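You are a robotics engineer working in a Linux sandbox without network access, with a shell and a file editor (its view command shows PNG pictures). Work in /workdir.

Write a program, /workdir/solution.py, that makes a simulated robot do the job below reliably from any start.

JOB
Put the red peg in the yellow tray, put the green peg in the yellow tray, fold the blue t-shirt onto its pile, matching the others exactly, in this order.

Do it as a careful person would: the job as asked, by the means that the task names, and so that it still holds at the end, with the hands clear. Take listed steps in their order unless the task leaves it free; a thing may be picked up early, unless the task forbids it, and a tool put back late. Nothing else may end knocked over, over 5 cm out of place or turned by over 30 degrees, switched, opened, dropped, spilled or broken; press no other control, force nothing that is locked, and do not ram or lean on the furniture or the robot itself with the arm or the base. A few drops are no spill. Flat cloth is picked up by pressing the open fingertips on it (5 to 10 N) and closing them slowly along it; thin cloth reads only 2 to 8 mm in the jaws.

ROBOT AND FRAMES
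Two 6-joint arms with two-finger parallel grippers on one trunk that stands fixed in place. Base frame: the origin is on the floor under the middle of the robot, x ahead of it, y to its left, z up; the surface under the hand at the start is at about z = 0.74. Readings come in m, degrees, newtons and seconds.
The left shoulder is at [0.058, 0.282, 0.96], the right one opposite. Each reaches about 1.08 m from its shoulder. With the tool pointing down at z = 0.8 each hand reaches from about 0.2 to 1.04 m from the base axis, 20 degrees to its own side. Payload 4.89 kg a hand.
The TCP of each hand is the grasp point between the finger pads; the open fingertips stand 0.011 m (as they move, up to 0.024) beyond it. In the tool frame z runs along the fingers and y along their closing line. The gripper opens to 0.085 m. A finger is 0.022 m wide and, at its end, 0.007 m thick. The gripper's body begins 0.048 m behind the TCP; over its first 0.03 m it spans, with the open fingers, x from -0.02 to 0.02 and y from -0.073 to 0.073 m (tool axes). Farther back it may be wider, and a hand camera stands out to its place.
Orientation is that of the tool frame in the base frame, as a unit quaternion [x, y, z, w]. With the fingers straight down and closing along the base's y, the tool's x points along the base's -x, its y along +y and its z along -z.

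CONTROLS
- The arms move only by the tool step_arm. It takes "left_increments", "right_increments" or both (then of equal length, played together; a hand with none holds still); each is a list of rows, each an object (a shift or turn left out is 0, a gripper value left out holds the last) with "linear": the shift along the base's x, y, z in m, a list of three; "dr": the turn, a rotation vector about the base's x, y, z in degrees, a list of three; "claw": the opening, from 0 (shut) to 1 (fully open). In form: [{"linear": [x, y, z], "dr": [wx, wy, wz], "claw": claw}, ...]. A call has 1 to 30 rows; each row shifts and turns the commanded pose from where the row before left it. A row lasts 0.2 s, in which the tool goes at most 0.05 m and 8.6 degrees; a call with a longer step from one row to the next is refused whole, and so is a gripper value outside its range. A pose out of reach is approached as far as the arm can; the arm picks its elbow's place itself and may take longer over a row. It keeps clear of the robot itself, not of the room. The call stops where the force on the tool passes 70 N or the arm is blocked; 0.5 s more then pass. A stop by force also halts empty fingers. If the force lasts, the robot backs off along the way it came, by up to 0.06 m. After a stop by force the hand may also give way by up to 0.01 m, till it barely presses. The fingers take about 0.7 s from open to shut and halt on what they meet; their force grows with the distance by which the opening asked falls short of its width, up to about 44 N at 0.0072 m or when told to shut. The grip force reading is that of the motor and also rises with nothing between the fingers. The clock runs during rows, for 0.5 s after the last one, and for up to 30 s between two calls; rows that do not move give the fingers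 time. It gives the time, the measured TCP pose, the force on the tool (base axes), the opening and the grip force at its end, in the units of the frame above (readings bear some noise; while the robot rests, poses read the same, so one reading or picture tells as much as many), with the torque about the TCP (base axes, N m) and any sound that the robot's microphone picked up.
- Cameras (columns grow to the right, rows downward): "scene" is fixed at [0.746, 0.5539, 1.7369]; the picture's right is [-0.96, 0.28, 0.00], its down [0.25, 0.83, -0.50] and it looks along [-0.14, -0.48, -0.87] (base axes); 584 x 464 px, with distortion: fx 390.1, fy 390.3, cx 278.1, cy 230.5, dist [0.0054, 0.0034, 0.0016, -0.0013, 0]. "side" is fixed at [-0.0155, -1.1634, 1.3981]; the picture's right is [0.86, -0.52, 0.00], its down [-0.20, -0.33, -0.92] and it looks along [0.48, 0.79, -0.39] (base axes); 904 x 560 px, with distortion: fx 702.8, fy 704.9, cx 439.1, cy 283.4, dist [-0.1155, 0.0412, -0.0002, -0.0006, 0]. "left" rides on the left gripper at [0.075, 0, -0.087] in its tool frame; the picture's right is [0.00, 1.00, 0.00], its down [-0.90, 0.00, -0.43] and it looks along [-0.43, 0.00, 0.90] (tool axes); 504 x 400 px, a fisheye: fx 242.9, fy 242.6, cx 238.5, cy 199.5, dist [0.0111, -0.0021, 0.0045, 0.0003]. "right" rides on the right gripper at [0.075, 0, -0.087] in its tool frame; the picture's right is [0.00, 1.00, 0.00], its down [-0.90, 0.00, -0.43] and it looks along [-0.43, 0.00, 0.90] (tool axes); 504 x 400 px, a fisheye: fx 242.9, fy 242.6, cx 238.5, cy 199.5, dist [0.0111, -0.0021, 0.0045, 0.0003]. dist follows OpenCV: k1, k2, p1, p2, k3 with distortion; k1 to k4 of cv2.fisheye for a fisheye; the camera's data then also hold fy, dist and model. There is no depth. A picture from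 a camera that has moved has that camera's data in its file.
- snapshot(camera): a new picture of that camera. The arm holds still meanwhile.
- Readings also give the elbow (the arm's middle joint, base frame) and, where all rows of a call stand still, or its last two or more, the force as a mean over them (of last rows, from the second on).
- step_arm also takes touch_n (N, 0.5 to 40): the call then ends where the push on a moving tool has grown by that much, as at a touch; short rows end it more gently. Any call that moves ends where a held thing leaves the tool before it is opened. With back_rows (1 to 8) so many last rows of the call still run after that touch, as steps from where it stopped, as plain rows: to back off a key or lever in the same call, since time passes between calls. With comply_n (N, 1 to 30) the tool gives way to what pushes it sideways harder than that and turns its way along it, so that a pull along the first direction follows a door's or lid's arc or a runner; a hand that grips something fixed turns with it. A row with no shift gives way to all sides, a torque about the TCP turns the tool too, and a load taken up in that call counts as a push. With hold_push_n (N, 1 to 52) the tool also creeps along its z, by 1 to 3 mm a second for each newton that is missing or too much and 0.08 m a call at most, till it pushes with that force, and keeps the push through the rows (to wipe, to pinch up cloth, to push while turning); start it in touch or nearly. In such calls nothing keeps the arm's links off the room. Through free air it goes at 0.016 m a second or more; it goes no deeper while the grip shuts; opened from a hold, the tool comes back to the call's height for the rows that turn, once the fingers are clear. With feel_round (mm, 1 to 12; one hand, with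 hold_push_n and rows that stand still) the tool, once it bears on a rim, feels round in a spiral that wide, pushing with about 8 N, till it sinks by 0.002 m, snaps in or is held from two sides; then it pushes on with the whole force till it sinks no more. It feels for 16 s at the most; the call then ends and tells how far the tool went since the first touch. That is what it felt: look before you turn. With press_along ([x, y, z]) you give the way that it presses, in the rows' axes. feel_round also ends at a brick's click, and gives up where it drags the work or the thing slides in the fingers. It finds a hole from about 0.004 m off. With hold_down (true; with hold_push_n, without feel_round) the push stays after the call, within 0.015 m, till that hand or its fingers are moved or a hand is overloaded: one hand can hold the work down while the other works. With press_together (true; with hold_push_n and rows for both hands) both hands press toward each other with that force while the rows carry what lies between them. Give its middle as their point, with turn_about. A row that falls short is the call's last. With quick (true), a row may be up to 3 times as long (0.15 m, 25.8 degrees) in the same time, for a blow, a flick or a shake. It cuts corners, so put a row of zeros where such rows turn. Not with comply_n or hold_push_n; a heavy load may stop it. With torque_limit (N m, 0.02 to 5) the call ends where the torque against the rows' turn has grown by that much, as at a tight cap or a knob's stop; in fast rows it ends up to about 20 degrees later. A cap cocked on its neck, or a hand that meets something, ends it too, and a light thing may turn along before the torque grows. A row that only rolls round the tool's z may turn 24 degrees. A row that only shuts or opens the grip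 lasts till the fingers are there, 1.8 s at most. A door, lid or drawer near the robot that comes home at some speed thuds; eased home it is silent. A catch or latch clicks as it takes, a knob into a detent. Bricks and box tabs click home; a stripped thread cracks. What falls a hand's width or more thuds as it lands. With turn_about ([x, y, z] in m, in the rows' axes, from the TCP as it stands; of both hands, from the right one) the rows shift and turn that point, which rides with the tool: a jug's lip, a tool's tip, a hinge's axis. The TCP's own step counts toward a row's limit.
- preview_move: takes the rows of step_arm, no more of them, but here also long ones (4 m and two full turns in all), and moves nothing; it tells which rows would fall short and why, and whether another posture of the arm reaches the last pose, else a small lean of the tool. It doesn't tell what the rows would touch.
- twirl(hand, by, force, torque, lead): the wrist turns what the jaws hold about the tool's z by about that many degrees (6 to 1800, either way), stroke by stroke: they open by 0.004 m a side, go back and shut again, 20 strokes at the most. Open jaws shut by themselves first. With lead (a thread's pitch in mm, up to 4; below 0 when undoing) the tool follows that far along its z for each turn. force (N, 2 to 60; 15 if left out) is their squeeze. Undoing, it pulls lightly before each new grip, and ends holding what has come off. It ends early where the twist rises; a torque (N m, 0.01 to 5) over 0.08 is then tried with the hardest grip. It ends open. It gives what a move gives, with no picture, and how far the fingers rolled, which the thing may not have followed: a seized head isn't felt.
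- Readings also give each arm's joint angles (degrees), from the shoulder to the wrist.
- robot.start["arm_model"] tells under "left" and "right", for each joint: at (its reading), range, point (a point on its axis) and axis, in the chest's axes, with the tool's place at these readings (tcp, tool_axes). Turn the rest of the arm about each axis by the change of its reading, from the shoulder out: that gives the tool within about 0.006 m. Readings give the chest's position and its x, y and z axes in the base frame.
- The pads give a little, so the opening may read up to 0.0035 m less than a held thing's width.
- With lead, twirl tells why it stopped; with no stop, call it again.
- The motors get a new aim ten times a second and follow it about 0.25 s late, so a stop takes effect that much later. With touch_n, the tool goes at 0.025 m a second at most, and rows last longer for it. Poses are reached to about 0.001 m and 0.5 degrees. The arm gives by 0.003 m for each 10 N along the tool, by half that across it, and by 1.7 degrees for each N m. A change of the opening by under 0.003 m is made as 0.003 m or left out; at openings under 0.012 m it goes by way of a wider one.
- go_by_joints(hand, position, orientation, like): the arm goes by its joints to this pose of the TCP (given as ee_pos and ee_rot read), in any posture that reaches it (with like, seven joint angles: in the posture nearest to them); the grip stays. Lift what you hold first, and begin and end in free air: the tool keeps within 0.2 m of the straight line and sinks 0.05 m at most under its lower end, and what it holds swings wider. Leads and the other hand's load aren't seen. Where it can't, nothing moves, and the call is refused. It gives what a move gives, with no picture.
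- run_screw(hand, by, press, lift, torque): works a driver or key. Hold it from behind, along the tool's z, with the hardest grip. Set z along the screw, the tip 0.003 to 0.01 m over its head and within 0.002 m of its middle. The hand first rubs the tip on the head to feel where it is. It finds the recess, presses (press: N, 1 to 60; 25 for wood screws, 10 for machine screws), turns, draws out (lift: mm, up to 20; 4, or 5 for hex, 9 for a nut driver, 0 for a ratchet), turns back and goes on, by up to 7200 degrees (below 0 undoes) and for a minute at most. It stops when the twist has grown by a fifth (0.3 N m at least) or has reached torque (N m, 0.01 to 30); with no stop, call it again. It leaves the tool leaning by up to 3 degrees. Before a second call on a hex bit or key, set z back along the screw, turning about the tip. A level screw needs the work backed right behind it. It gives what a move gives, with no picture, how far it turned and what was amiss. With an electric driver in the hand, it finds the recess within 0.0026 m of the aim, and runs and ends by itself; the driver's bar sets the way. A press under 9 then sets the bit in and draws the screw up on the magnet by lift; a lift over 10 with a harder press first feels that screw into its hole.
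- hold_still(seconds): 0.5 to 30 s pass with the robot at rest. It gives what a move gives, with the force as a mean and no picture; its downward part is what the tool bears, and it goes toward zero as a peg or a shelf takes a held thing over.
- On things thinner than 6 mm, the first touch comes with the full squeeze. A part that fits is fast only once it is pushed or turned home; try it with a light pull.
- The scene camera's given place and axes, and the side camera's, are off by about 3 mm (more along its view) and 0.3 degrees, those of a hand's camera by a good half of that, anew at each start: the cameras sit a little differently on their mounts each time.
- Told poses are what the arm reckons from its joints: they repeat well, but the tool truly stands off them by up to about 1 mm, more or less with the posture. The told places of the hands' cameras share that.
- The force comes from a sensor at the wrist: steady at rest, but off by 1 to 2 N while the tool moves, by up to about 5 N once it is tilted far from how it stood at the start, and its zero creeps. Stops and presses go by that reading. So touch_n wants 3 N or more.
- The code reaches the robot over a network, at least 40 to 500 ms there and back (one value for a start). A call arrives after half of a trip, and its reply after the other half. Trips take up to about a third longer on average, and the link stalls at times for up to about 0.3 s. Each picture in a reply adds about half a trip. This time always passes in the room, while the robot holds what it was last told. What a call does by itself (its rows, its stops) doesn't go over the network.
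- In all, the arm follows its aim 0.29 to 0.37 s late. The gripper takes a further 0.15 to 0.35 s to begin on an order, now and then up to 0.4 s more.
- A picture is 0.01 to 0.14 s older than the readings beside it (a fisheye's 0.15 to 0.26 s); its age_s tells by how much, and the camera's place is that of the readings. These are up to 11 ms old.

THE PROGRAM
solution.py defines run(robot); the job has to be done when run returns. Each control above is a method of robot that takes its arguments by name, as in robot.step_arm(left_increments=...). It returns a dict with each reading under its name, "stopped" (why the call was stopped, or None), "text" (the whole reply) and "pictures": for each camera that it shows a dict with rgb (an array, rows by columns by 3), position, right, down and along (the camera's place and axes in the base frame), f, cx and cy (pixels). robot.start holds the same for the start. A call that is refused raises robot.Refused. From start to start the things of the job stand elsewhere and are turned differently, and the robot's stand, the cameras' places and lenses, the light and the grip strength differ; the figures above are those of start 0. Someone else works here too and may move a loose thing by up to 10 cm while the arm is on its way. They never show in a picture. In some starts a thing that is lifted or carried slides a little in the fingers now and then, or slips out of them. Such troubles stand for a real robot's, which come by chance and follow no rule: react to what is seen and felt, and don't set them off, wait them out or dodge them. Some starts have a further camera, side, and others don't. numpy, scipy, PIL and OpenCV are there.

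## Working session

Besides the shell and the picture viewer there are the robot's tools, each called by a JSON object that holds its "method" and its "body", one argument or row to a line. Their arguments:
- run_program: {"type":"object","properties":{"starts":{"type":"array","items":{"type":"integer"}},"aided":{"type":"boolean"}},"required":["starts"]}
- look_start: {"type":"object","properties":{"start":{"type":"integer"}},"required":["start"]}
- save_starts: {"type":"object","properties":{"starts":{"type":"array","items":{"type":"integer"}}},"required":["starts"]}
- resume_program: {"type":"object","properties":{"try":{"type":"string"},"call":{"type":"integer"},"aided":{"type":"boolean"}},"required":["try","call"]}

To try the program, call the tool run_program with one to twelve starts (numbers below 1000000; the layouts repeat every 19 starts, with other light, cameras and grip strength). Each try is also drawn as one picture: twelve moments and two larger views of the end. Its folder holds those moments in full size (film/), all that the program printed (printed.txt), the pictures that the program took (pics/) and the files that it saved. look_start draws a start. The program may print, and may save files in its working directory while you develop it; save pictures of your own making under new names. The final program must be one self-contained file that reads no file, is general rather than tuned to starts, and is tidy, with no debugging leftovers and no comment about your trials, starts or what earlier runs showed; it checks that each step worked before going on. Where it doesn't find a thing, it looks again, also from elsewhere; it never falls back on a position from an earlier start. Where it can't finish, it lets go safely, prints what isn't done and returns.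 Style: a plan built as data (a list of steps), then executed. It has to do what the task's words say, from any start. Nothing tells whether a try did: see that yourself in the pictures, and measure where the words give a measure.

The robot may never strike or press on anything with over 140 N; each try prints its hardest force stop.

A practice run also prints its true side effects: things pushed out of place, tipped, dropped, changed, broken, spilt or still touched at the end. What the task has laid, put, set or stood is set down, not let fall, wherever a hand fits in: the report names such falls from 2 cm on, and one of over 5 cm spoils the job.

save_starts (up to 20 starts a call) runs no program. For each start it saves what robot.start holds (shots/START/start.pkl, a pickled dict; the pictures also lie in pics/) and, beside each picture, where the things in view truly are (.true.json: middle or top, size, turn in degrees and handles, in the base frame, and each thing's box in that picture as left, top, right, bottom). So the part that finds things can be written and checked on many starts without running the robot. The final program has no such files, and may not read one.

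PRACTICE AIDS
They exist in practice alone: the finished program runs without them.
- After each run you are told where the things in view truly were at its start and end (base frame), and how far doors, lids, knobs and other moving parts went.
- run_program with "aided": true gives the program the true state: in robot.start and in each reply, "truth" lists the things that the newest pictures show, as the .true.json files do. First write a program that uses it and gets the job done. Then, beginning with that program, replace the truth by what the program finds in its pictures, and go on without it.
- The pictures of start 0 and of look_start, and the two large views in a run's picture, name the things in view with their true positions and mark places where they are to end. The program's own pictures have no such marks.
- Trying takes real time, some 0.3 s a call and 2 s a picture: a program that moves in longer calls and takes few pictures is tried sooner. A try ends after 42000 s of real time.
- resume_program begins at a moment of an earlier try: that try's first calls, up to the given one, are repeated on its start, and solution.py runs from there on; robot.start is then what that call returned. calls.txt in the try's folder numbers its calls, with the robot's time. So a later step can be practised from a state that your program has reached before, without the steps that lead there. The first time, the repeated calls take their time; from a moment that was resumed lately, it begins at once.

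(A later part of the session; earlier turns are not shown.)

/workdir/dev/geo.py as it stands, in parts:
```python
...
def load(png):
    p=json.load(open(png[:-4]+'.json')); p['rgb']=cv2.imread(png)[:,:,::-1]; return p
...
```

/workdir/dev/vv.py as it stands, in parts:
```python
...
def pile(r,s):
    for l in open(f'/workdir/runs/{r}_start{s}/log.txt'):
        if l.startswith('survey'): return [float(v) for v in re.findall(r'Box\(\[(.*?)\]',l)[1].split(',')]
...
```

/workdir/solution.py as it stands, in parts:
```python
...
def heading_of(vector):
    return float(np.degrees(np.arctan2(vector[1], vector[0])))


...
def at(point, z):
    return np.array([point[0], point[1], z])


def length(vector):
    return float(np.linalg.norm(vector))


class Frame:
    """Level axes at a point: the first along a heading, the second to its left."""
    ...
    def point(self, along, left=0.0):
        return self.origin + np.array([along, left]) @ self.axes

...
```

View /tmp/a.png

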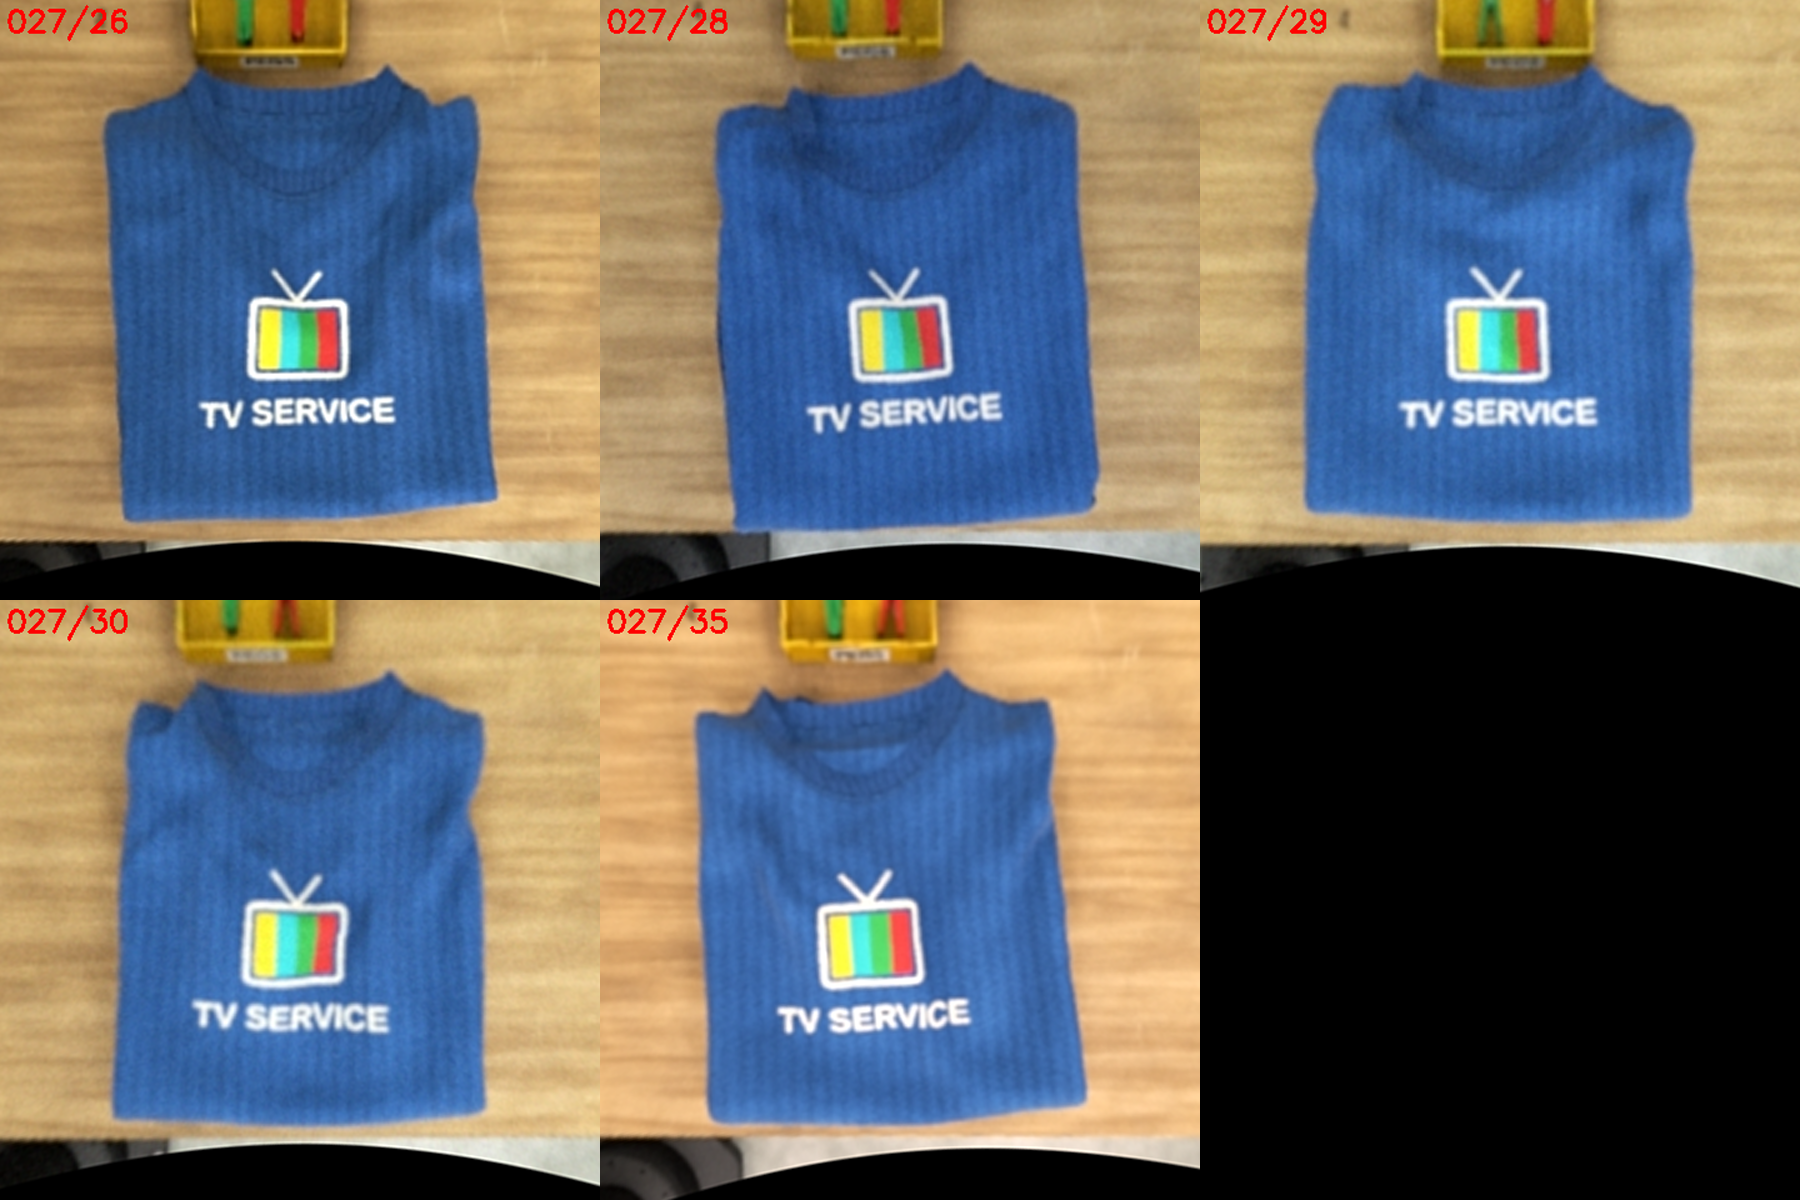

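```bash
cd /workdir/tmp; cat > cal.py <<'EOF'
import numpy as np
G={}; exec(open('/workdir/solution.py').read(),G); K={'np':np}; exec(open('/workdir/dev/kin.py').read(),K)
hold=G['hold']; at=G['at']; Frame=G['Frame']; length=G['length']; heading_of=G['heading_of']
def station(pile,along,height,forward=0,inward=15,spacing=.2,middle=0):
    aims={}
    for hand,sign in (('left',1),('right',-1)):
        tilt=np.array([forward,-sign*inward])@pile.axes
        tip=at(pile.point(along,middle+sign*spacing/2),.779+height)
        aims[hand]=hold(hand,tip,pile.heading,length(tilt),heading_of(tilt),0.01)
    return aims
def show(a,t=''):
    c=K['clearance']((a['left'].pos,a['left'].rot),(a['right'].pos,a['right'].rot))
    print(t,a['left'].pos.round(3),np.round(G['angles_of'](a['left'].rot)),a['right'].pos.round(3),np.round(G['angles_of'](a['right'].rot)),round(c[0],3),c[1], K['joints']('left',a['left'].pos,a['left'].rot)[0].round(),K['joints']('right',a['right'].pos,a['right'].rot)[0].round())
if __name__=='__main__':
  for name,p in (('24',Frame((.5128,-.5087),5)),('30',Frame((.5098,-.5295),0)),('26',Frame((.5651,-.5652),0)),('29',Frame((.5644,-.4276),.5))):
    near=-.175; drop=.268; end=near+drop
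    for args in ((near-.01,drop+.05,0,5),(near+.005,drop-.015,0,5),(end-.12,.145,21),(end-.025,.06,35),(end,.024,35,20)):
        show(station(p,*args,spacing=.205),name)
  a=station(Frame((.5128,-.5087),5),-.185,.318,0,5,.205)
  for L,R in (((0.353,-0.378,1.124),(0.343,-0.589,1.122)),((0.354,-0.376,0.895),(0.344,-0.588,0.884)),((0.354,-0.376,0.82),(0.344,-0.588,0.82))):
    show({'left':a['left']._replace(pos=np.array(L)),'right':a['right']._replace(pos=np.array(R))},'real')
EOF
python3 cal.py; for s in 30 26; do grep -A12 "STAGE lay_on_pile" ../runs/027_start$s/log.txt | tail -3|cut -c1-250; grep "carry<lay_on_pile" ../runs/027_start$s/log.txt | cut -c1-250; done; grep -B3 -A3 "meet the" ../runs/022_start7/log.txt | grep -v "^     T"| cut -c1-260
```

```text
24 [ 0.318 -0.417  1.119] [  5.  14. -77.] [ 0.338 -0.629  1.119] [ 5.  5. 95.] 0.04 (np.int64(5), np.int64(2)) [63. 51. 24. 89. 87. 69.] [-61. -21. 110.  84.  88. -66.]
24 [ 0.334 -0.418  1.054] [  5.   9. -79.] [ 0.353 -0.628  1.054] [ 5.  5. 95.] 0.052 (np.int64(5), np.int64(1)) [62. 56. 22. 86. 88. 68.] [-59. -19. 118.  94.  88. -64.]
24 [ 0.469 -0.404  0.944] [  5.  26. -31.] [ 0.487 -0.62   0.944] [ 5. 26. 41.] 0.075 (np.int64(5), np.int64(1)) [ 58.  55.  47. 125. 102.  61.] [-55.  -1. 125. 121.  64. -61.]
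24 [ 0.558 -0.396  0.857] [  5.  38. -18.] [ 0.577 -0.611  0.857] [ 5. 38. 28.] 0.08 (np.int64(5), np.int64(0)) [ 56.  66.  46. 143. 112.  55.] [-51.  19. 129. 156.  53. -53.]
24 [ 0.583 -0.392  0.82 ] [  5.  40. -25.] [ 0.602 -0.611  0.82 ] [ 5. 40. 35.] 0.11 (np.int64(5), np.int64(0)) [ 54.  68.  48. 153. 108.  53.] [-50.  27. 124. 156.  50. -53.]
30 [ 0.324 -0.422  1.119] [  0.  14. -78.] [ 0.325 -0.634  1.119] [-0.  5. 90.] 0.043 (np.int64(5), np.int64(2)) [63. 53. 20. 87. 86. 63.] [-64. -23. 110.  83.  88. -64.]
30 [ 0.339 -0.423  1.054] [ -0.  10. -80.] [ 0.34  -0.634  1.054] [-0.  5. 90.] 0.052 (np.int64(5), np.int64(1)) [62. 56. 23. 89. 87. 62.] [-62. -20. 118.  94.  88. -62.]
30 [ 0.475 -0.421  0.944] [ -0.  26. -36.] [ 0.475 -0.638  0.944] [-0. 26. 36.] 0.079 (np.int64(5), np.int64(1)) [ 58.  58.  42. 124. 100.  56.] [-58.  -2. 126. 122.  64. -59.]
30 [ 0.565 -0.422  0.857] [ -0.  38. -23.] [ 0.565 -0.637  0.857] [-0. 38. 23.] 0.084 (np.int64(5), np.int64(0)) [ 56.  69.  38. 141. 109.  50.] [-54.  19. 130. 158.  53. -51.]
30 [ 0.59 -0.42  0.82] [ -0.  40. -30.] [ 0.59  -0.639  0.82 ] [-0. 40. 30.] 0.115 (np.int64(5), np.int64(0)) [ 54.  72.  40. 150. 105.  48.] [-53.  27. 125. 158.  50. -50.]
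26 [ 0.377 -0.454  1.118] [ -0.  23. -73.] [ 0.38  -0.67   1.119] [-0.  5. 90.] 0.062 (np.int64(5), np.int64(1)) [60. 56. 19. 98. 85. 61.] [-59. -13. 104.  87.  87. -59.]
26 [ 0.393 -0.456  1.053] [ -0.  19. -73.] [ 0.395 -0.67   1.054] [-0.  5. 90.] 0.07 (np.int64(5), np.int64(1)) [60. 60. 20. 98. 86. 61.] [-57. -10. 111.  97.  87. -57.]
26 [ 0.53  -0.456  0.944] [  0.  28. -39.] [ 0.53  -0.673  0.944] [-0. 26. 36.] 0.112 (np.int64(5), np.int64(1)) [ 56.  70.  18. 115.  98.  54.] [-55.   7. 117. 124.  64. -55.]
26 [ 0.621 -0.454  0.856] [  0.  42. -35.] [ 0.62  -0.673  0.857] [-0. 38. 23.] 0.143 (np.int64(5), np.int64(0)) [ 53.  80.  20. 141. 102.  48.] [-51.  25. 119. 156.  54. -47.]
26 [ 0.646 -0.452  0.819] [ -0.  46. -41.] [ 0.645 -0.675  0.82 ] [-0. 40. 30.] 0.173 (np.int64(7), np.int64(7)) [ 50.  84.  19. 149.  97.  47.] [-50.  33. 114. 155.  50. -47.]
29 [ 0.378 -0.325  1.119] [  0.   5. -90.] [ 0.38  -0.534  1.119] [ 0.  5. 90.] 0.096 (np.int64(6), np.int64(5)) [56. 45. 32. 81. 87. 57.] [-45. -24. 111.  84.  87. -46.]
29 [ 0.393 -0.325  1.054] [  0.   5. -90.] [ 0.395 -0.534  1.054] [ 0.  5. 90.] 0.1 (np.int64(6), np.int64(5)) [56. 44. 43. 91. 87. 56.] [-44. -21. 119.  95.  86. -44.]
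29 [ 0.528 -0.32   0.944] [  0.  26. -35.] [ 0.53  -0.536  0.944] [ 0. 26. 36.] 0.162 (np.int64(8), np.int64(0)) [ 51.  46.  63. 135.  97.  50.] [-43.  -2. 128. 131.  65. -43.]
29 [ 0.619 -0.319  0.857] [  1.  38. -23.] [ 0.621 -0.535  0.857] [ 0. 38. 24.] 0.166 (np.int64(7), np.int64(7)) [ 49.  59.  60. 154. 106.  44.] [-39.  21. 130. 170.  57. -34.]
29 [ 0.644 -0.317  0.82 ] [  1.  40. -29.] [ 0.646 -0.537  0.82 ] [ 1. 40. 30.] 0.169 (np.int64(7), np.int64(7)) [ 46.  63.  60. 162. 101.  43.] [-39.  29. 125. 171.  53. -34.]
real [ 0.353 -0.378  1.124] [  5.  14. -77.] [ 0.343 -0.589  1.122] [ 5.  5. 95.] 0.089 (np.int64(5), np.int64(2)) [60. 44. 35. 93. 86. 65.] [-57. -24. 111.  82.  88. -62.]
real [ 0.354 -0.376  0.895] [  5.  14. -77.] [ 0.344 -0.588  0.884] [ 5.  5. 95.] -0.007 (np.int64(8), np.int64(0)) [ 59.  48.  63. 125.  86.  65.] [-56. -13. 141. 124.  88. -62.]
real [ 0.354 -0.376  0.82 ] [  5.  14. -77.] [ 0.344 -0.588  0.82 ] [ 5.  5. 95.] 0.005 (np.int64(8), np.int64(0)) [ 59.  52.  66. 132.  86.  65.] [-56.  -2. 146. 139.  88. -62.]
106 [carry<take_cloth<lay_on_pile] t=215.6 rows=3 wall=56 stop=None | l [0.683, -0.23, 0.767] F [0.0, -0.1, 7.9] w 0.0611 ff 2.3 | r [0.447, -0.251, 0.764] F [0.1, 0.5, 3.4] w 0.0557 ff 0.8
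107 [take_cloth<lay_on_pile] t=220.7 rows=12 wall=396 stop=None | l [0.665, -0.23, 0.774] F [-2.1, 0.4, 9.6] w 0.0083 ff 31.4 | r [0.463, -0.25, 0.769] F [-0.5, 0.0, 4.6] w 0.0077 ff 22.9
108 [carry<lay_on_pile] t=223.8 rows=11 wall=186 stop=None | l [0.65, -0.063, 1.134] F [-1.1, -0.3, -1.2] w 0.0077 ff 29.0 | r [0.457, -0.078, 1.135] F [0.1, 0.5, -0.5] w 0.007 ff 20.9
108 [carry<lay_on_pile] t=223.8 rows=11 wall=186 stop=None | l [0.65, -0.063, 1.134] F [-1.1, -0.3, -1.2] w 0.0077 ff 29.0 | r [0.457, -0.078, 1.135] F [0.1, 0.5, -0.5] w 0.007 ff 20.9
109 [carry<lay_on_pile] t=227.6 rows=15 wall=237 stop=None | l [0.327, -0.425, 1.113] F [-0.2, -1.9, -0.4] w 0.007 ff 28.5 | r [0.327, -0.633, 1.114] F [0.3, 1.7, -0.7] w 0.007 ff 20.8
110 [carry<lay_on_pile] t=231.0 rows=13 wall=218 stop=None | l [0.588, -0.424, 0.821] F [-1.8, -2.8, 2.2] w 0.007 ff 28.5 | r [0.587, -0.637, 0.821] F [-1.1, 2.6, -0.7] w 0.007 ff 21.0
104 [carry<take_cloth<lay_on_pile] t=225.9 rows=3 wall=51 stop=None | l [0.686, -0.229, 0.767] F [-0.4, 1.0, 4.2] w 0.056 ff 1.8 | r [0.438, -0.235, 0.763] F [-0.8, -1.4, 6.1] w 0.0587 ff 0.8
105 [take_cloth<lay_on_pile] t=230.9 rows=11 wall=367 stop=None | l [0.67, -0.228, 0.771] F [-1.4, 0.0, 4.2] w 0.0072 ff 25.7 | r [0.455, -0.234, 0.769] F [2.2, -1.5, 8.0] w 0.0091 ff 25.8
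106 [carry<lay_on_pile] t=234.0 rows=11 wall=236 stop=None | l [0.667, -0.057, 1.14] F [-1.0, -0.3, -1.0] w 0.0065 ff 26.1 | r [0.46, -0.057, 1.14] F [0.5, -0.5, -1.0] w 0.008 ff 25.6
106 [carry<lay_on_pile] t=234.0 rows=11 wall=236 stop=None | l [0.667, -0.057, 1.14] F [-1.0, -0.3, -1.0] w 0.0065 ff 26.1 | r [0.46, -0.057, 1.14] F [0.5, -0.5, -1.0] w 0.008 ff 25.6
107 [carry<lay_on_pile] t=237.9 rows=15 wall=252 stop=None | l [0.38, -0.448, 1.118] F [0.6, -0.3, -0.5] w 0.0065 ff 26.3 | r [0.38, -0.67, 1.119] F [-0.1, 1.8, -1.0] w 0.0076 ff 25.0
108 [carry<lay_on_pile] t=241.7 rows=14 wall=263 stop=None | l [0.649, -0.446, 0.821] F [-1.1, 1.0, 1.6] w 0.0061 ff 25.8 | r [0.646, -0.675, 0.82] F [-0.8, 0.4, 2.4] w 0.0076 ff 24.5
173 [carry<unfold<spread_shirt] t=303.6 rows=23 wall=82 stop=None | l [0.658, 0.366, 1.067] F [0.4, -0.6, -0.3] w 0.0036 ff 32.3 | r [0.437, 0.338, 1.026] F [0.5, -0.1, -2.2] w 0.0032 ff 32.1
   SHORT 0.501 right hand out of reach, approached as far as the arm can: row 10 (row 10: the arm would meet the other arm; short by 0.037 m and 0.0 degrees) / left joints allow a turn about the tool's z of: [70.0, -270.0] / right joints allow a turn about the
   SETBACK spread the shirt the arms did not get where they had to
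174 [let_go_safely] t=305.8 rows=8 wall=54 stop=None | l [0.502, 0.367, 0.872] F [0.6, -0.2, 0.4] w 0.0036 ff 32.6 | r [0.436, 0.338, 0.846] F [-0.8, 0.0, -1.3] w 0.0032 ff 32.6
   SHORT 0.065 left hand out of reach, approached as far as the arm can: row 7 (row 7: the arm would meet the other arm; short by 0.026 m and 0.0 degrees) / left joints allow a turn about the tool's z of: [70.0, -270.0] / right joints allow a turn about the to
175 [release<let_go_safely] t=308.5 rows=3 wall=57 stop=None | l [0.511, 0.367, 0.94] F [0.3, -0.5, 0.1] w 0.0403 ff 0.0 | r [0.419, 0.319, 0.914] F [-0.6, 0.2, -1.2] w 0.0403 ff 0.1
STAGE spread_shirt
```

```bash
cd /workdir; grep -h "^survey" runs/0[12]*/log.txt | awk '{print}' | sed 's/survey//' | python3 -c "
import sys,re
S=set()
for l in sys.stdin:
    b=re.findall(r'Box\(\[(.*?)\], (.*?),',l); t=l.split(']')[0].strip(' [').split()
    x,y=map(float,b[1][0].split(',')); S.add((round(x,2),round(y,2),round(float(b[1][1])),round(float(t[0]),2)))
for s in sorted(S): print(s)
" | tr '\n' ' '; python3 - <<'EOF'
import json
for k in range(19):
    for c in ('scene',):
        T=json.load(open(f'/workdir/shots/{k}/pics/000_{c}.true.json'))['things']
        print(k,[(t['centre'][:2],t.get('turn',t.get('yaw'))) for t in T if t['name']=='folded blue t-shirt'][:1])
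EOF
```

```text
(0.45, -0.47, 3, 0.25) (0.47, -0.41, 3, 0.25) (0.5, -0.51, 0, 0.3) (0.5, -0.45, 0, 0.29) (0.5, -0.45, 0, 0.3) (0.51, -0.53, 0, 0.29) (0.51, -0.51, 5, 0.3) (0.51, -0.5, 4, 0.3) (0.51, -0.5, 5, 0.3) (0.51, -0.45, 1, 0.29) (0.51, -0.45, 2, 0.29) (0.52, -0.49, 0, 0.3) (0.52, -0.49, 1, 0.29) (0.55, -0.58, 3, 0.34) (0.55, -0.58, 3, 0.35) (0.55, -0.52, 3, 0.3) (0.55, -0.52, 3, 0.35) (0.56, -0.59, 1, 0.35) (0.56, -0.57, 0, 0.35) (0.56, -0.57, 1, 0.34) (0.56, -0.57, 3, 0.35) (0.56, -0.57, 4, 0.35) (0.56, -0.55, 3, 0.24) (0.56, -0.54, 4, 0.34) (0.56, -0.43, 2, 0.35) (0.57, -0.59, 1, 0.35) (0.6, -0.53, -1, 0.4) (0.61, -0.58, 3, 0.4) (0.61, -0.57, 3, 0.4) (0.61, -0.48, -1, 0.4) (0.66, -0.58, 1, 0.45) (0.66, -0.58, 2, 0.45) 0 [([0.514, -0.444], -88.0)]
1 [([0.471, -0.409], -87.0)]
2 [([0.56, -0.574], -86.0)]
3 [([0.522, -0.486], -89.0)]
4 [([0.611, -0.525], -91.0)]
5 [([0.517, -0.503], -85.0)]
6 [([0.612, -0.467], -92.0)]
7 [([0.569, -0.564], -89.0)]
8 [([0.564, -0.543], -86.0)]
9 [([0.56, -0.519], -87.0)]
10 [([0.57, -0.424], -88.0)]
11 [([0.513, -0.527], -89.0)]
12 [([0.508, -0.448], -90.0)]
13 [([0.572, -0.586], -89.0)]
14 [([0.664, -0.576], -88.0)]
15 []
16 [([0.616, -0.575], -87.0)]
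17 [([0.52, -0.443], -88.0)]
18 []
```

```bash
cd /workdir/tmp; cat > cal2.py <<'EOF'
from cal import *
def st(pile,along,height,lf,li,rf,ri,spacing=.205):
    aims={}
    for hand,sign,forward,inward in (('left',1,lf,li),('right',-1,rf,ri)):
        tilt=np.array([forward,-sign*inward])@pile.axes
        tip=at(pile.point(along,sign*spacing/2),.779+height)
        aims[hand]=hold(hand,tip,pile.heading,length(tilt),heading_of(tilt),0.01)
    return aims
def c(a):
    r=K['clearance']((a['left'].pos,a['left'].rot),(a['right'].pos,a['right'].rot)); return f"{r[0]:.3f}({r[1][0]},{r[1][1]})"
for p in (Frame((.5128,-.5087),5),Frame((.455,-.47),3),Frame((.46,-.53),3),Frame((.47,-.41),3)):
    print(p.origin)
    for lf,li,rf,ri in ((0,5,0,5),(0,25,0,5),(0,35,0,5),(-10,20,0,5),(-10,30,0,5),(-15,30,0,5),(-20,35,0,5),(0,5,10,5),(0,5,-10,5),(0,5,0,15),(0,5,0,-5),(0,5,0,-15),(0,5,15,-10),(-10,25,0,15),(-10,25,10,5)):
        a=st(p,-.185,.318,lf,li,rf,ri); b=st(p,-.17,.253,lf,li,rf,ri)
        print('  ',(lf,li,rf,ri),c(a),c(b),np.round(G['angles_of'](a['left'].rot)))
EOF
python3 cal2.py
```

```text
[ 0.5128 -0.5087]
   (0, 5, 0, 5) 0.040(5,2) 0.052(5,1) [  5.  14. -77.]
   (0, 25, 0, 5) 0.044(5,1) 0.047(8,1) [  5.  25. -85.]
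   (0, 35, 0, 5) 0.044(8,1) 0.033(8,1) [  5.  35. -85.]
   (-10, 20, 0, 5) 0.081(5,2) 0.071(8,1) [   5.   22. -112.]
   (-10, 30, 0, 5) 0.068(8,1) 0.057(8,1) [   5.   32. -103.]
   (-15, 30, 0, 5) 0.076(8,1) 0.067(8,1) [   5.   34. -112.]
   (-20, 35, 0, 5) 0.077(8,1) 0.071(8,1) [   5.   40. -115.]
   (0, 5, 10, 5) 0.032(5,2) 0.047(5,1) [  5.  14. -77.]
   (0, 5, -10, 5) 0.042(5,2) 0.051(5,1) [  5.  14. -77.]
   (0, 5, 0, 15) 0.013(5,2) 0.031(5,1) [  5.  14. -77.]
   (0, 5, 0, -5) 0.053(6,5) 0.038(6,5) [  5.  14. -77.]
   (0, 5, 0, -15) 0.017(6,5) 0.009(6,5) [  5.  14. -77.]
   (0, 5, 15, -10) 0.046(6,5) 0.043(6,5) [  5.  14. -77.]
   (-10, 25, 0, 15) 0.048(8,1) 0.045(8,1) [   5.   27. -107.]
   (-10, 25, 10, 5) 0.066(5,2) 0.059(8,1) [   5.   27. -107.]
[ 0.455 -0.47 ]
   (0, 5, 0, 5) 0.041(5,2) 0.034(8,1) [  3.   5. -87.]
   (0, 25, 0, 5) -0.003(5,2) 0.000(8,1) [  3.  25. -87.]
   (0, 35, 0, 5) 0.007(8,1) -0.016(8,1) [  3.  35. -87.]
   (-10, 20, 0, 5) 0.035(5,2) 0.026(8,1) [   3.   22. -114.]
   (-10, 30, 0, 5) 0.029(8,1) 0.011(8,1) [   3.   32. -105.]
   (-15, 30, 0, 5) 0.037(8,1) 0.021(8,1) [   3.   34. -114.]
   (-20, 35, 0, 5) 0.036(8,1) 0.024(8,1) [   3.   40. -117.]
   (0, 5, 10, 5) 0.030(3,2) 0.026(5,1) [  3.   5. -87.]
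   (0, 5, -10, 5) 0.040(5,2) 0.034(8,1) [  3.   5. -87.]
   (0, 5, 0, 15) -0.008(5,2) 0.001(5,1) [  3.   5. -87.]
   (0, 5, 0, -5) 0.014(6,5) 0.020(6,5) [  3.   5. -87.]
   (0, 5, 0, -15) -0.012(6,5) -0.004(6,5) [  3.   5. -87.]
   (0, 5, 15, -10) 0.005(6,5) 0.016(6,5) [  3.   5. -87.]
   (-10, 25, 0, 15) 0.009(8,1) -0.007(8,1) [   3.   27. -109.]
   (-10, 25, 10, 5) -0.010(5,2) 0.009(8,1) [   3.   27. -109.]
[ 0.46 -0.53]
   (0, 5, 0, 5) -0.006(5,1) 0.004(5,1) [  3.  14. -79.]
   (0, 25, 0, 5) -0.020(5,1) -0.002(5,1) [  3.  25. -87.]
   (0, 35, 0, 5) -0.010(5,1) -0.002(8,1) [  3.  35. -87.]
   (-10, 20, 0, 5) 0.021(5,2) 0.031(5,1) [   3.   22. -114.]
   (-10, 30, 0, 5) 0.018(5,1) 0.019(8,1) [   3.   32. -105.]
   (-15, 30, 0, 5) 0.036(5,1) 0.026(8,1) [   3.   34. -114.]
   (-20, 35, 0, 5) 0.040(8,1) 0.025(8,1) [   3.   40. -117.]
   (0, 5, 10, 5) -0.013(5,2) -0.003(5,1) [  3.  14. -79.]
   (0, 5, -10, 5) -0.002(5,1) 0.006(5,1) [  3.  14. -79.]
   (0, 5, 0, 15) -0.039(5,1) -0.021(5,1) [  3.  14. -79.]
   (0, 5, 0, -5) 0.034(5,1) 0.024(6,5) [  3.  14. -79.]
   (0, 5, 0, -15) -0.000(6,5) -0.010(6,5) [  3.  14. -79.]
   (0, 5, 15, -10) -0.009(3,2) 0.019(6,5) [  3.  14. -79.]
   (-10, 25, 0, 15) 0.011(5,1) 0.007(8,1) [   3.   27. -109.]
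   (-10, 25, 10, 5) -0.008(5,2) 0.011(5,1) [   3.   27. -109.]
[ 0.47 -0.41]
   (0, 5, 0, 5) 0.064(8,1) 0.039(8,1) [  3.   5. -87.]
   (0, 25, 0, 5) 0.037(8,1) 0.023(8,1) [  3.  25. -87.]
   (0, 35, 0, 5) 0.026(8,1) 0.018(8,1) [  3.  35. -87.]
   (-10, 20, 0, 5) 0.065(8,1) 0.051(8,1) [   3.   22. -114.]
   (-10, 30, 0, 5) 0.053(8,1) 0.045(8,1) [   3.   32. -105.]
   (-15, 30, 0, 5) 0.064(8,1) 0.056(7,0) [   3.   34. -114.]
   (-20, 35, 0, 5) 0.070(8,1) 0.056(7,0) [   3.   40. -117.]
   (0, 5, 10, 5) 0.062(8,1) 0.034(8,1) [  3.   5. -87.]
   (0, 5, -10, 5) 0.060(8,1) 0.040(8,1) [  3.   5. -87.]
   (0, 5, 0, 15) 0.032(8,1) 0.016(8,1) [  3.   5. -87.]
   (0, 5, 0, -5) 0.036(6,5) 0.043(6,5) [  3.   5. -87.]
   (0, 5, 0, -15) 0.020(6,5) 0.026(6,5) [  3.   5. -87.]
   (0, 5, 15, -10) 0.030(6,5) 0.044(6,5) [  3.   5. -87.]
   (-10, 25, 0, 15) 0.029(8,1) 0.023(8,1) [   3.   27. -109.]
   (-10, 25, 10, 5) 0.050(5,2) 0.034(8,1) [   3.   27. -109.]
```

```bash
cd /workdir/tmp; cat > cal3.py <<'EOF'
from cal import *
import itertools
def st(pile,along,height,lf,li,rf,ri,spacing=.205):
    aims={}
    for hand,sign,forward,inward in (('left',1,lf,li),('right',-1,rf,ri)):
        tilt=np.array([forward,-sign*inward])@pile.axes
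        tip=at(pile.point(along,sign*spacing/2),.779+height)
        aims[hand]=hold(hand,tip,pile.heading,length(tilt),heading_of(tilt),0.01)
    return aims
def c(a):
    r=K['clearance']((a['left'].pos,a['left'].rot),(a['right'].pos,a['right'].rot)); return r[0],(int(r[1][0]),int(r[1][1]))
P=(Frame((.5128,-.5087),5),Frame((.51,-.53),0),Frame((.455,-.47),3),Frame((.46,-.53),3),Frame((.47,-.41),3),Frame((.51,-.45),0),Frame((.565,-.585),1))
if __name__=='__main__':
  for par in ((0,5,0,5),(-10,5,0,5),(-15,5,0,5),(-20,5,0,5),(-25,5,0,5),(-10,5,0,0),(-15,5,0,0),(-20,5,0,0),(-15,5,-15,5),(-20,5,-20,5),(-15,0,0,0),(-15,10,0,0),(-20,10,0,0),(-20,10,0,-3),(-20,10,10,0)):
    print(par)
    for p in P:
        a=st(p,-.185,.318,*par); b=st(p,-.17,.253,*par)
        print('     ',p.origin,'%.3f %s  %.3f %s'%(*c(a),*c(b)),np.round(G['angles_of'](a['left'].rot)))
EOF
python3 cal3.py
```

```text
(0, 5, 0, 5)
      [ 0.5128 -0.5087] 0.040 (5, 2)  0.052 (5, 1) [  5.  14. -77.]
      [ 0.51 -0.53] 0.043 (5, 2)  0.052 (5, 1) [ -0.  14. -78.]
      [ 0.455 -0.47 ] 0.041 (5, 2)  0.034 (8, 1) [  3.   5. -87.]
      [ 0.46 -0.53] -0.006 (5, 1)  0.004 (5, 1) [  3.  14. -79.]
      [ 0.47 -0.41] 0.064 (8, 1)  0.039 (8, 1) [  3.   5. -87.]
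      [ 0.51 -0.45] 0.076 (6, 5)  0.072 (8, 1) [ -0.   5. -90.]
      [ 0.565 -0.585] 0.046 (5, 1)  0.056 (5, 1) [  1.  29. -73.]
(-10, 5, 0, 5)
      [ 0.5128 -0.5087] 0.067 (5, 2)  0.082 (8, 1) [   5.   17. -105.]
      [ 0.51 -0.53] 0.065 (5, 2)  0.079 (8, 1) [  -0.   18. -103.]
      [ 0.455 -0.47 ] 0.061 (7, 1)  0.037 (7, 0) [   3.   11. -150.]
      [ 0.46 -0.53] 0.013 (5, 2)  0.033 (5, 1) [   3.   17. -108.]
      [ 0.47 -0.41] 0.082 (7, 1)  0.056 (7, 0) [   3.   11. -150.]
      [ 0.51 -0.45] 0.099 (6, 5)  0.095 (8, 1) [  -0.   11. -153.]
      [ 0.565 -0.585] 0.068 (5, 1)  0.080 (5, 1) [  1.  30. -84.]
(-15, 5, 0, 5)
      [ 0.5128 -0.5087] 0.083 (5, 2)  0.086 (8, 1) [   5.   19. -117.]
      [ 0.51 -0.53] 0.080 (5, 2)  0.083 (8, 1) [   0.   19. -115.]
      [ 0.455 -0.47 ] 0.062 (7, 1)  0.038 (7, 0) [   3.   16. -151.]
      [ 0.46 -0.53] 0.027 (5, 2)  0.045 (5, 1) [   3.   19. -120.]
      [ 0.47 -0.41] 0.084 (7, 1)  0.057 (7, 0) [   3.   16. -159.]
      [ 0.51 -0.45] 0.115 (6, 5)  0.097 (7, 0) [   0.   16. -154.]
      [ 0.565 -0.585] 0.080 (5, 1)  0.093 (5, 1) [  1.  30. -90.]
(-20, 5, 0, 5)
      [ 0.5128 -0.5087] 0.093 (8, 1)  0.095 (8, 1) [   5.   22. -122.]
      [ 0.51 -0.53] 0.090 (8, 1)  0.087 (8, 1) [  -0.   22. -120.]
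      [ 0.455 -0.47 ] 0.063 (7, 1)  0.039 (7, 0) [   3.   20. -157.]
      [ 0.46 -0.53] 0.041 (5, 2)  0.054 (7, 0) [   3.   22. -129.]
      [ 0.47 -0.41] 0.085 (7, 1)  0.058 (7, 0) [   3.   21. -163.]
      [ 0.51 -0.45] 0.124 (7, 0)  0.098 (7, 0) [  -0.   20. -154.]
      [ 0.565 -0.585] 0.089 (5, 1)  0.103 (5, 1) [  1.  32. -94.]
(-25, 5, 0, 5)
      [ 0.5128 -0.5087] 0.100 (8, 1)  0.099 (8, 1) [   5.   25. -129.]
      [ 0.51 -0.53] 0.092 (8, 1)  0.091 (8, 1) [  -0.   25. -123.]
      [ 0.455 -0.47 ] 0.063 (7, 1)  0.039 (7, 0) [   3.   24. -156.]
      [ 0.46 -0.53] 0.050 (5, 2)  0.054 (7, 0) [   3.   25. -132.]
      [ 0.47 -0.41] 0.086 (7, 1)  0.059 (7, 0) [   3.   25. -166.]
      [ 0.51 -0.45] 0.124 (7, 0)  0.099 (7, 0) [  -0.   24. -159.]
      [ 0.565 -0.585] 0.099 (5, 1)  0.108 (8, 1) [  1.  32. -99.]
(-10, 5, 0, 0)
      [ 0.5128 -0.5087] 0.084 (5, 2)  0.081 (6, 5) [   5.   17. -105.]
      [ 0.51 -0.53] 0.082 (5, 2)  0.088 (6, 5) [  -0.   18. -103.]
      [ 0.455 -0.47 ] 0.054 (6, 5)  0.040 (7, 0) [   3.   11. -150.]
      [ 0.46 -0.53] 0.033 (5, 2)  0.048 (5, 1) [   3.   17. -108.]
      [ 0.47 -0.41] 0.075 (6, 5)  0.059 (7, 0) [   3.   11. -150.]
      [ 0.51 -0.45] 0.086 (6, 5)  0.092 (6, 5) [  -0.   11. -153.]
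      [ 0.565 -0.585] 0.075 (5, 1)  0.086 (5, 1) [  1.  30. -84.]
(-15, 5, 0, 0)
      [ 0.5128 -0.5087] 0.099 (5, 2)  0.095 (6, 5) [   5.   19. -117.]
      [ 0.51 -0.53] 0.097 (5, 2)  0.094 (8, 1) [   0.   19. -115.]
      [ 0.455 -0.47 ] 0.071 (7, 1)  0.040 (7, 0) [   3.   16. -151.]
      [ 0.46 -0.53] 0.046 (5, 2)  0.056 (7, 0) [   3.   19. -120.]
      [ 0.47 -0.41] 0.089 (6, 5)  0.060 (7, 0) [   3.   16. -159.]
      [ 0.51 -0.45] 0.102 (6, 5)  0.102 (7, 0) [   0.   16. -154.]
      [ 0.565 -0.585] 0.086 (5, 1)  0.099 (5, 1) [  1.  30. -90.]
(-20, 5, 0, 0)
      [ 0.5128 -0.5087] 0.107 (8, 1)  0.105 (7, 0) [   5.   22. -122.]
      [ 0.51 -0.53] 0.104 (8, 1)  0.098 (8, 1) [  -0.   22. -120.]
      [ 0.455 -0.47 ] 0.072 (7, 1)  0.041 (7, 0) [   3.   20. -157.]
      [ 0.46 -0.53] 0.060 (5, 2)  0.057 (7, 0) [   3.   22. -129.]
      [ 0.47 -0.41] 0.095 (7, 1)  0.061 (7, 0) [   3.   21. -163.]
      [ 0.51 -0.45] 0.113 (8, 5)  0.103 (7, 0) [  -0.   20. -154.]
      [ 0.565 -0.585] 0.095 (5, 1)  0.108 (5, 1) [  1.  32. -94.]
(-15, 5, -15, 5)
      [ 0.5128 -0.5087] 0.084 (8, 1)  0.086 (8, 1) [   5.   19. -117.]
      [ 0.51 -0.53] 0.080 (8, 1)  0.083 (8, 1) [   0.   19. -115.]
      [ 0.455 -0.47 ] 0.073 (8, 1)  0.057 (7, 0) [   3.   16. -151.]
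      [ 0.46 -0.53] 0.040 (5, 2)  0.052 (5, 1) [   3.   19. -120.]
      [ 0.47 -0.41] 0.089 (8, 1)  0.072 (7, 0) [   3.   16. -159.]
      [ 0.51 -0.45] 0.103 (6, 5)  0.102 (6, 5) [   0.   16. -154.]
      [ 0.565 -0.585] 0.078 (5, 1)  0.089 (5, 1) [  1.  30. -90.]
(-20, 5, -20, 5)
      [ 0.5128 -0.5087] 0.082 (8, 1)  0.091 (8, 1) [   5.   22. -122.]
      [ 0.51 -0.53] 0.078 (8, 1)  0.083 (8, 1) [  -0.   22. -120.]
      [ 0.455 -0.47 ] 0.078 (8, 1)  0.064 (7, 0) [   3.   20. -157.]
      [ 0.46 -0.53] 0.055 (5, 2)  0.063 (8, 1) [   3.   22. -129.]
      [ 0.47 -0.41] 0.096 (8, 1)  0.079 (7, 0) [   3.   21. -163.]
      [ 0.51 -0.45] 0.111 (8, 1)  0.109 (6, 5) [  -0.   20. -154.]
      [ 0.565 -0.585] 0.083 (8, 1)  0.097 (5, 1) [  1.  32. -94.]
(-15, 0, 0, 0)
      [ 0.5128 -0.5087] 0.094 (5, 2)  0.089 (6, 5) [   5.   18. -113.]
      [ 0.51 -0.53] 0.090 (5, 2)  0.091 (8, 1) [  -0.   18. -109.]
      [ 0.455 -0.47 ] 0.064 (6, 5)  0.041 (7, 0) [   3.   14. -152.]
      [ 0.46 -0.53] 0.042 (5, 2)  0.053 (5, 1) [   3.   18. -116.]
      [ 0.47 -0.41] 0.076 (6, 5)  0.060 (7, 0) [   3.   15. -177.]
      [ 0.51 -0.45] 0.094 (6, 5)  0.095 (6, 5) [   0.   13. -154.]
      [ 0.565 -0.585] 0.079 (5, 1)  0.091 (5, 1) [  1.  30. -86.]
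(-15, 10, 0, 0)
      [ 0.5128 -0.5087] 0.104 (5, 2)  0.100 (6, 5) [   5.   20. -120.]
      [ 0.51 -0.53] 0.103 (8, 1)  0.096 (8, 1) [   0.   21. -119.]
      [ 0.455 -0.47 ] 0.070 (7, 1)  0.040 (7, 0) [   3.   18. -143.]
      [ 0.46 -0.53] 0.049 (5, 2)  0.057 (7, 0) [   3.   21. -122.]
      [ 0.47 -0.41] 0.093 (7, 1)  0.060 (7, 0) [   3.   18. -143.]
      [ 0.51 -0.45] 0.114 (6, 5)  0.101 (7, 0) [  -0.   18. -146.]
      [ 0.565 -0.585] 0.091 (5, 1)  0.104 (5, 1) [  1.  31. -92.]
(-20, 10, 0, 0)
      [ 0.5128 -0.5087] 0.114 (8, 1)  0.105 (7, 0) [   5.   23. -129.]
      [ 0.51 -0.53] 0.107 (8, 1)  0.101 (8, 1) [  -0.   24. -124.]
      [ 0.455 -0.47 ] 0.071 (7, 1)  0.041 (7, 0) [   3.   22. -150.]
      [ 0.46 -0.53] 0.064 (5, 2)  0.057 (7, 0) [   3.   23. -131.]
      [ 0.47 -0.41] 0.095 (7, 1)  0.061 (7, 0) [   3.   22. -150.]
      [ 0.51 -0.45] 0.116 (8, 5)  0.102 (7, 0) [  -0.   22. -153.]
      [ 0.565 -0.585] 0.103 (5, 1)  0.117 (5, 1) [  1.  32. -98.]
(-20, 10, 0, -3)
      [ 0.5128 -0.5087] 0.104 (6, 5)  0.100 (8, 5) [   5.   23. -129.]
      [ 0.51 -0.53] 0.111 (6, 5)  0.107 (8, 1) [  -0.   24. -124.]
      [ 0.455 -0.47 ] 0.077 (7, 1)  0.042 (7, 0) [   3.   22. -150.]
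      [ 0.46 -0.53] 0.076 (5, 2)  0.059 (7, 0) [   3.   23. -131.]
      [ 0.47 -0.41] 0.098 (8, 5)  0.064 (7, 0) [   3.   22. -150.]
      [ 0.51 -0.45] 0.105 (8, 5)  0.106 (7, 0) [  -0.   22. -153.]
      [ 0.565 -0.585] 0.108 (5, 1)  0.121 (5, 1) [  1.  32. -98.]
(-20, 10, 10, 0)
      [ 0.5128 -0.5087] 0.108 (5, 2)  0.090 (7, 0) [   5.   23. -129.]
      [ 0.51 -0.53] 0.101 (5, 2)  0.091 (7, 0) [  -0.   24. -124.]
      [ 0.455 -0.47 ] 0.054 (7, 1)  0.031 (7, 0) [   3.   22. -150.]
      [ 0.46 -0.53] 0.043 (5, 2)  0.042 (7, 0) [   3.   23. -131.]
      [ 0.47 -0.41] 0.077 (7, 1)  0.053 (7, 0) [   3.   22. -150.]
      [ 0.51 -0.45] 0.081 (2, 2)  0.089 (7, 0) [  -0.   22. -153.]
      [ 0.565 -0.585] 0.099 (5, 1)  0.114 (5, 1) [  1.  32. -98.]
```

```bash
cd /workdir; cat dev/build.sh dev/final.sh; cat dev/e17.py | head -30; cp dev/p4_shirt.py dev/p4_shirt_027.txt
```

```text
cd /workdir/dev; cat p0_dev.py p1_base.py p2_see.py p2b_shape.py p3_pegs.py p4_shirt.py p5_plan.py "$@" > ../solution.py
cd /workdir/dev; cat p1_base.py p2_see.py p2b_shape.py p3_pegs.py p4_shirt.py p5_plan.py | grep -v '# dev$' | python3 -c "
import re,sys
s=sys.stdin.read()
s=re.sub(r'\n{4,}','\n\n\n',s).rstrip()+'\n'
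open('/workdir/solution.py','w').write(s)"

STATES = {
    22: ([0.56, 0.4], 90.0, 0.005, [[-0.045, -0.116], [-0.045, 0.121]], [0.686, 0.366, 0.766]),  # call 119
    27: ([0.56, 0.402], 90.2, -0.004, [[-0.047, -0.119], [-0.042, 0.116]], [0.681, 0.365, 0.767]),  # call 115
    33: ([0.601, 0.392], 90.9, 0.006, [[-0.056, -0.116], [-0.041, 0.119]], [0.73, 0.347, 0.767]),  # call 135
    39: ([0.548, 0.465], 91.7, -0.004, [[-0.046, -0.119], [-0.042, 0.116]], [0.67, 0.432, 0.767]),  # call 123
    40: ([0.573, 0.398], 89.4, -0.01, [[-0.045, -0.119], [-0.045, 0.121]], [0.688, 0.363, 0.767]),  # call 103
    53: ([0.557, 0.395], 90.3, 0.003, [[-0.046, -0.119], [-0.043, 0.121]], [0.685, 0.36, 0.766]),  # call 107
}
def run(robot):
    job = Job(robot); V.clear(); V.update(V0)
    neck, heading, off, starts, _ = min(STATES.values(), key=lambda v: length(job.arms.pos["left"] - v[4]))
    strip = Frame(np.array(neck) - off * way(heading + 90), heading); starts = np.array(starts)
    crease = NECK_TIP[0] - UPPER_HALF - HALF_FOLD / 2; signs = dict(zip(HANDS, (-1, 1))); slant = 30
    middle, spread = np.mean(starts, axis=0), starts[1] - starts[0]
    flap = middle[0] - crease; end = flap + 0.005

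    def station(past, height, turn, ahead=0.0, wider=0.0):
        aims = {}
        for hand, sign in signs.items():
            tip = strip.point(crease - past + sign * spread[0] / 2 * way(turn)[0], middle[1] + sign * (spread[1] + wider) / 2)
            yaw = strip.heading - 90 + sign * heading_of(way(slant) * (1, way(turn)[0]))
            lean = np.degrees(np.arcsin(way(slant)[1] * way(turn)[1]))
            roll = Rotation.from_euler("x", -ahead * (hand == "right"), degrees=True)
            rot = tool(yaw, lean, yaw + 90 - sign * 90) * roll
            aims[hand] = hold(hand, at(tip, TABLE + 0.02 + height), *angles_of(rot))
        return aims

    def tips(label):
        for th in DEV["truth"]:
```

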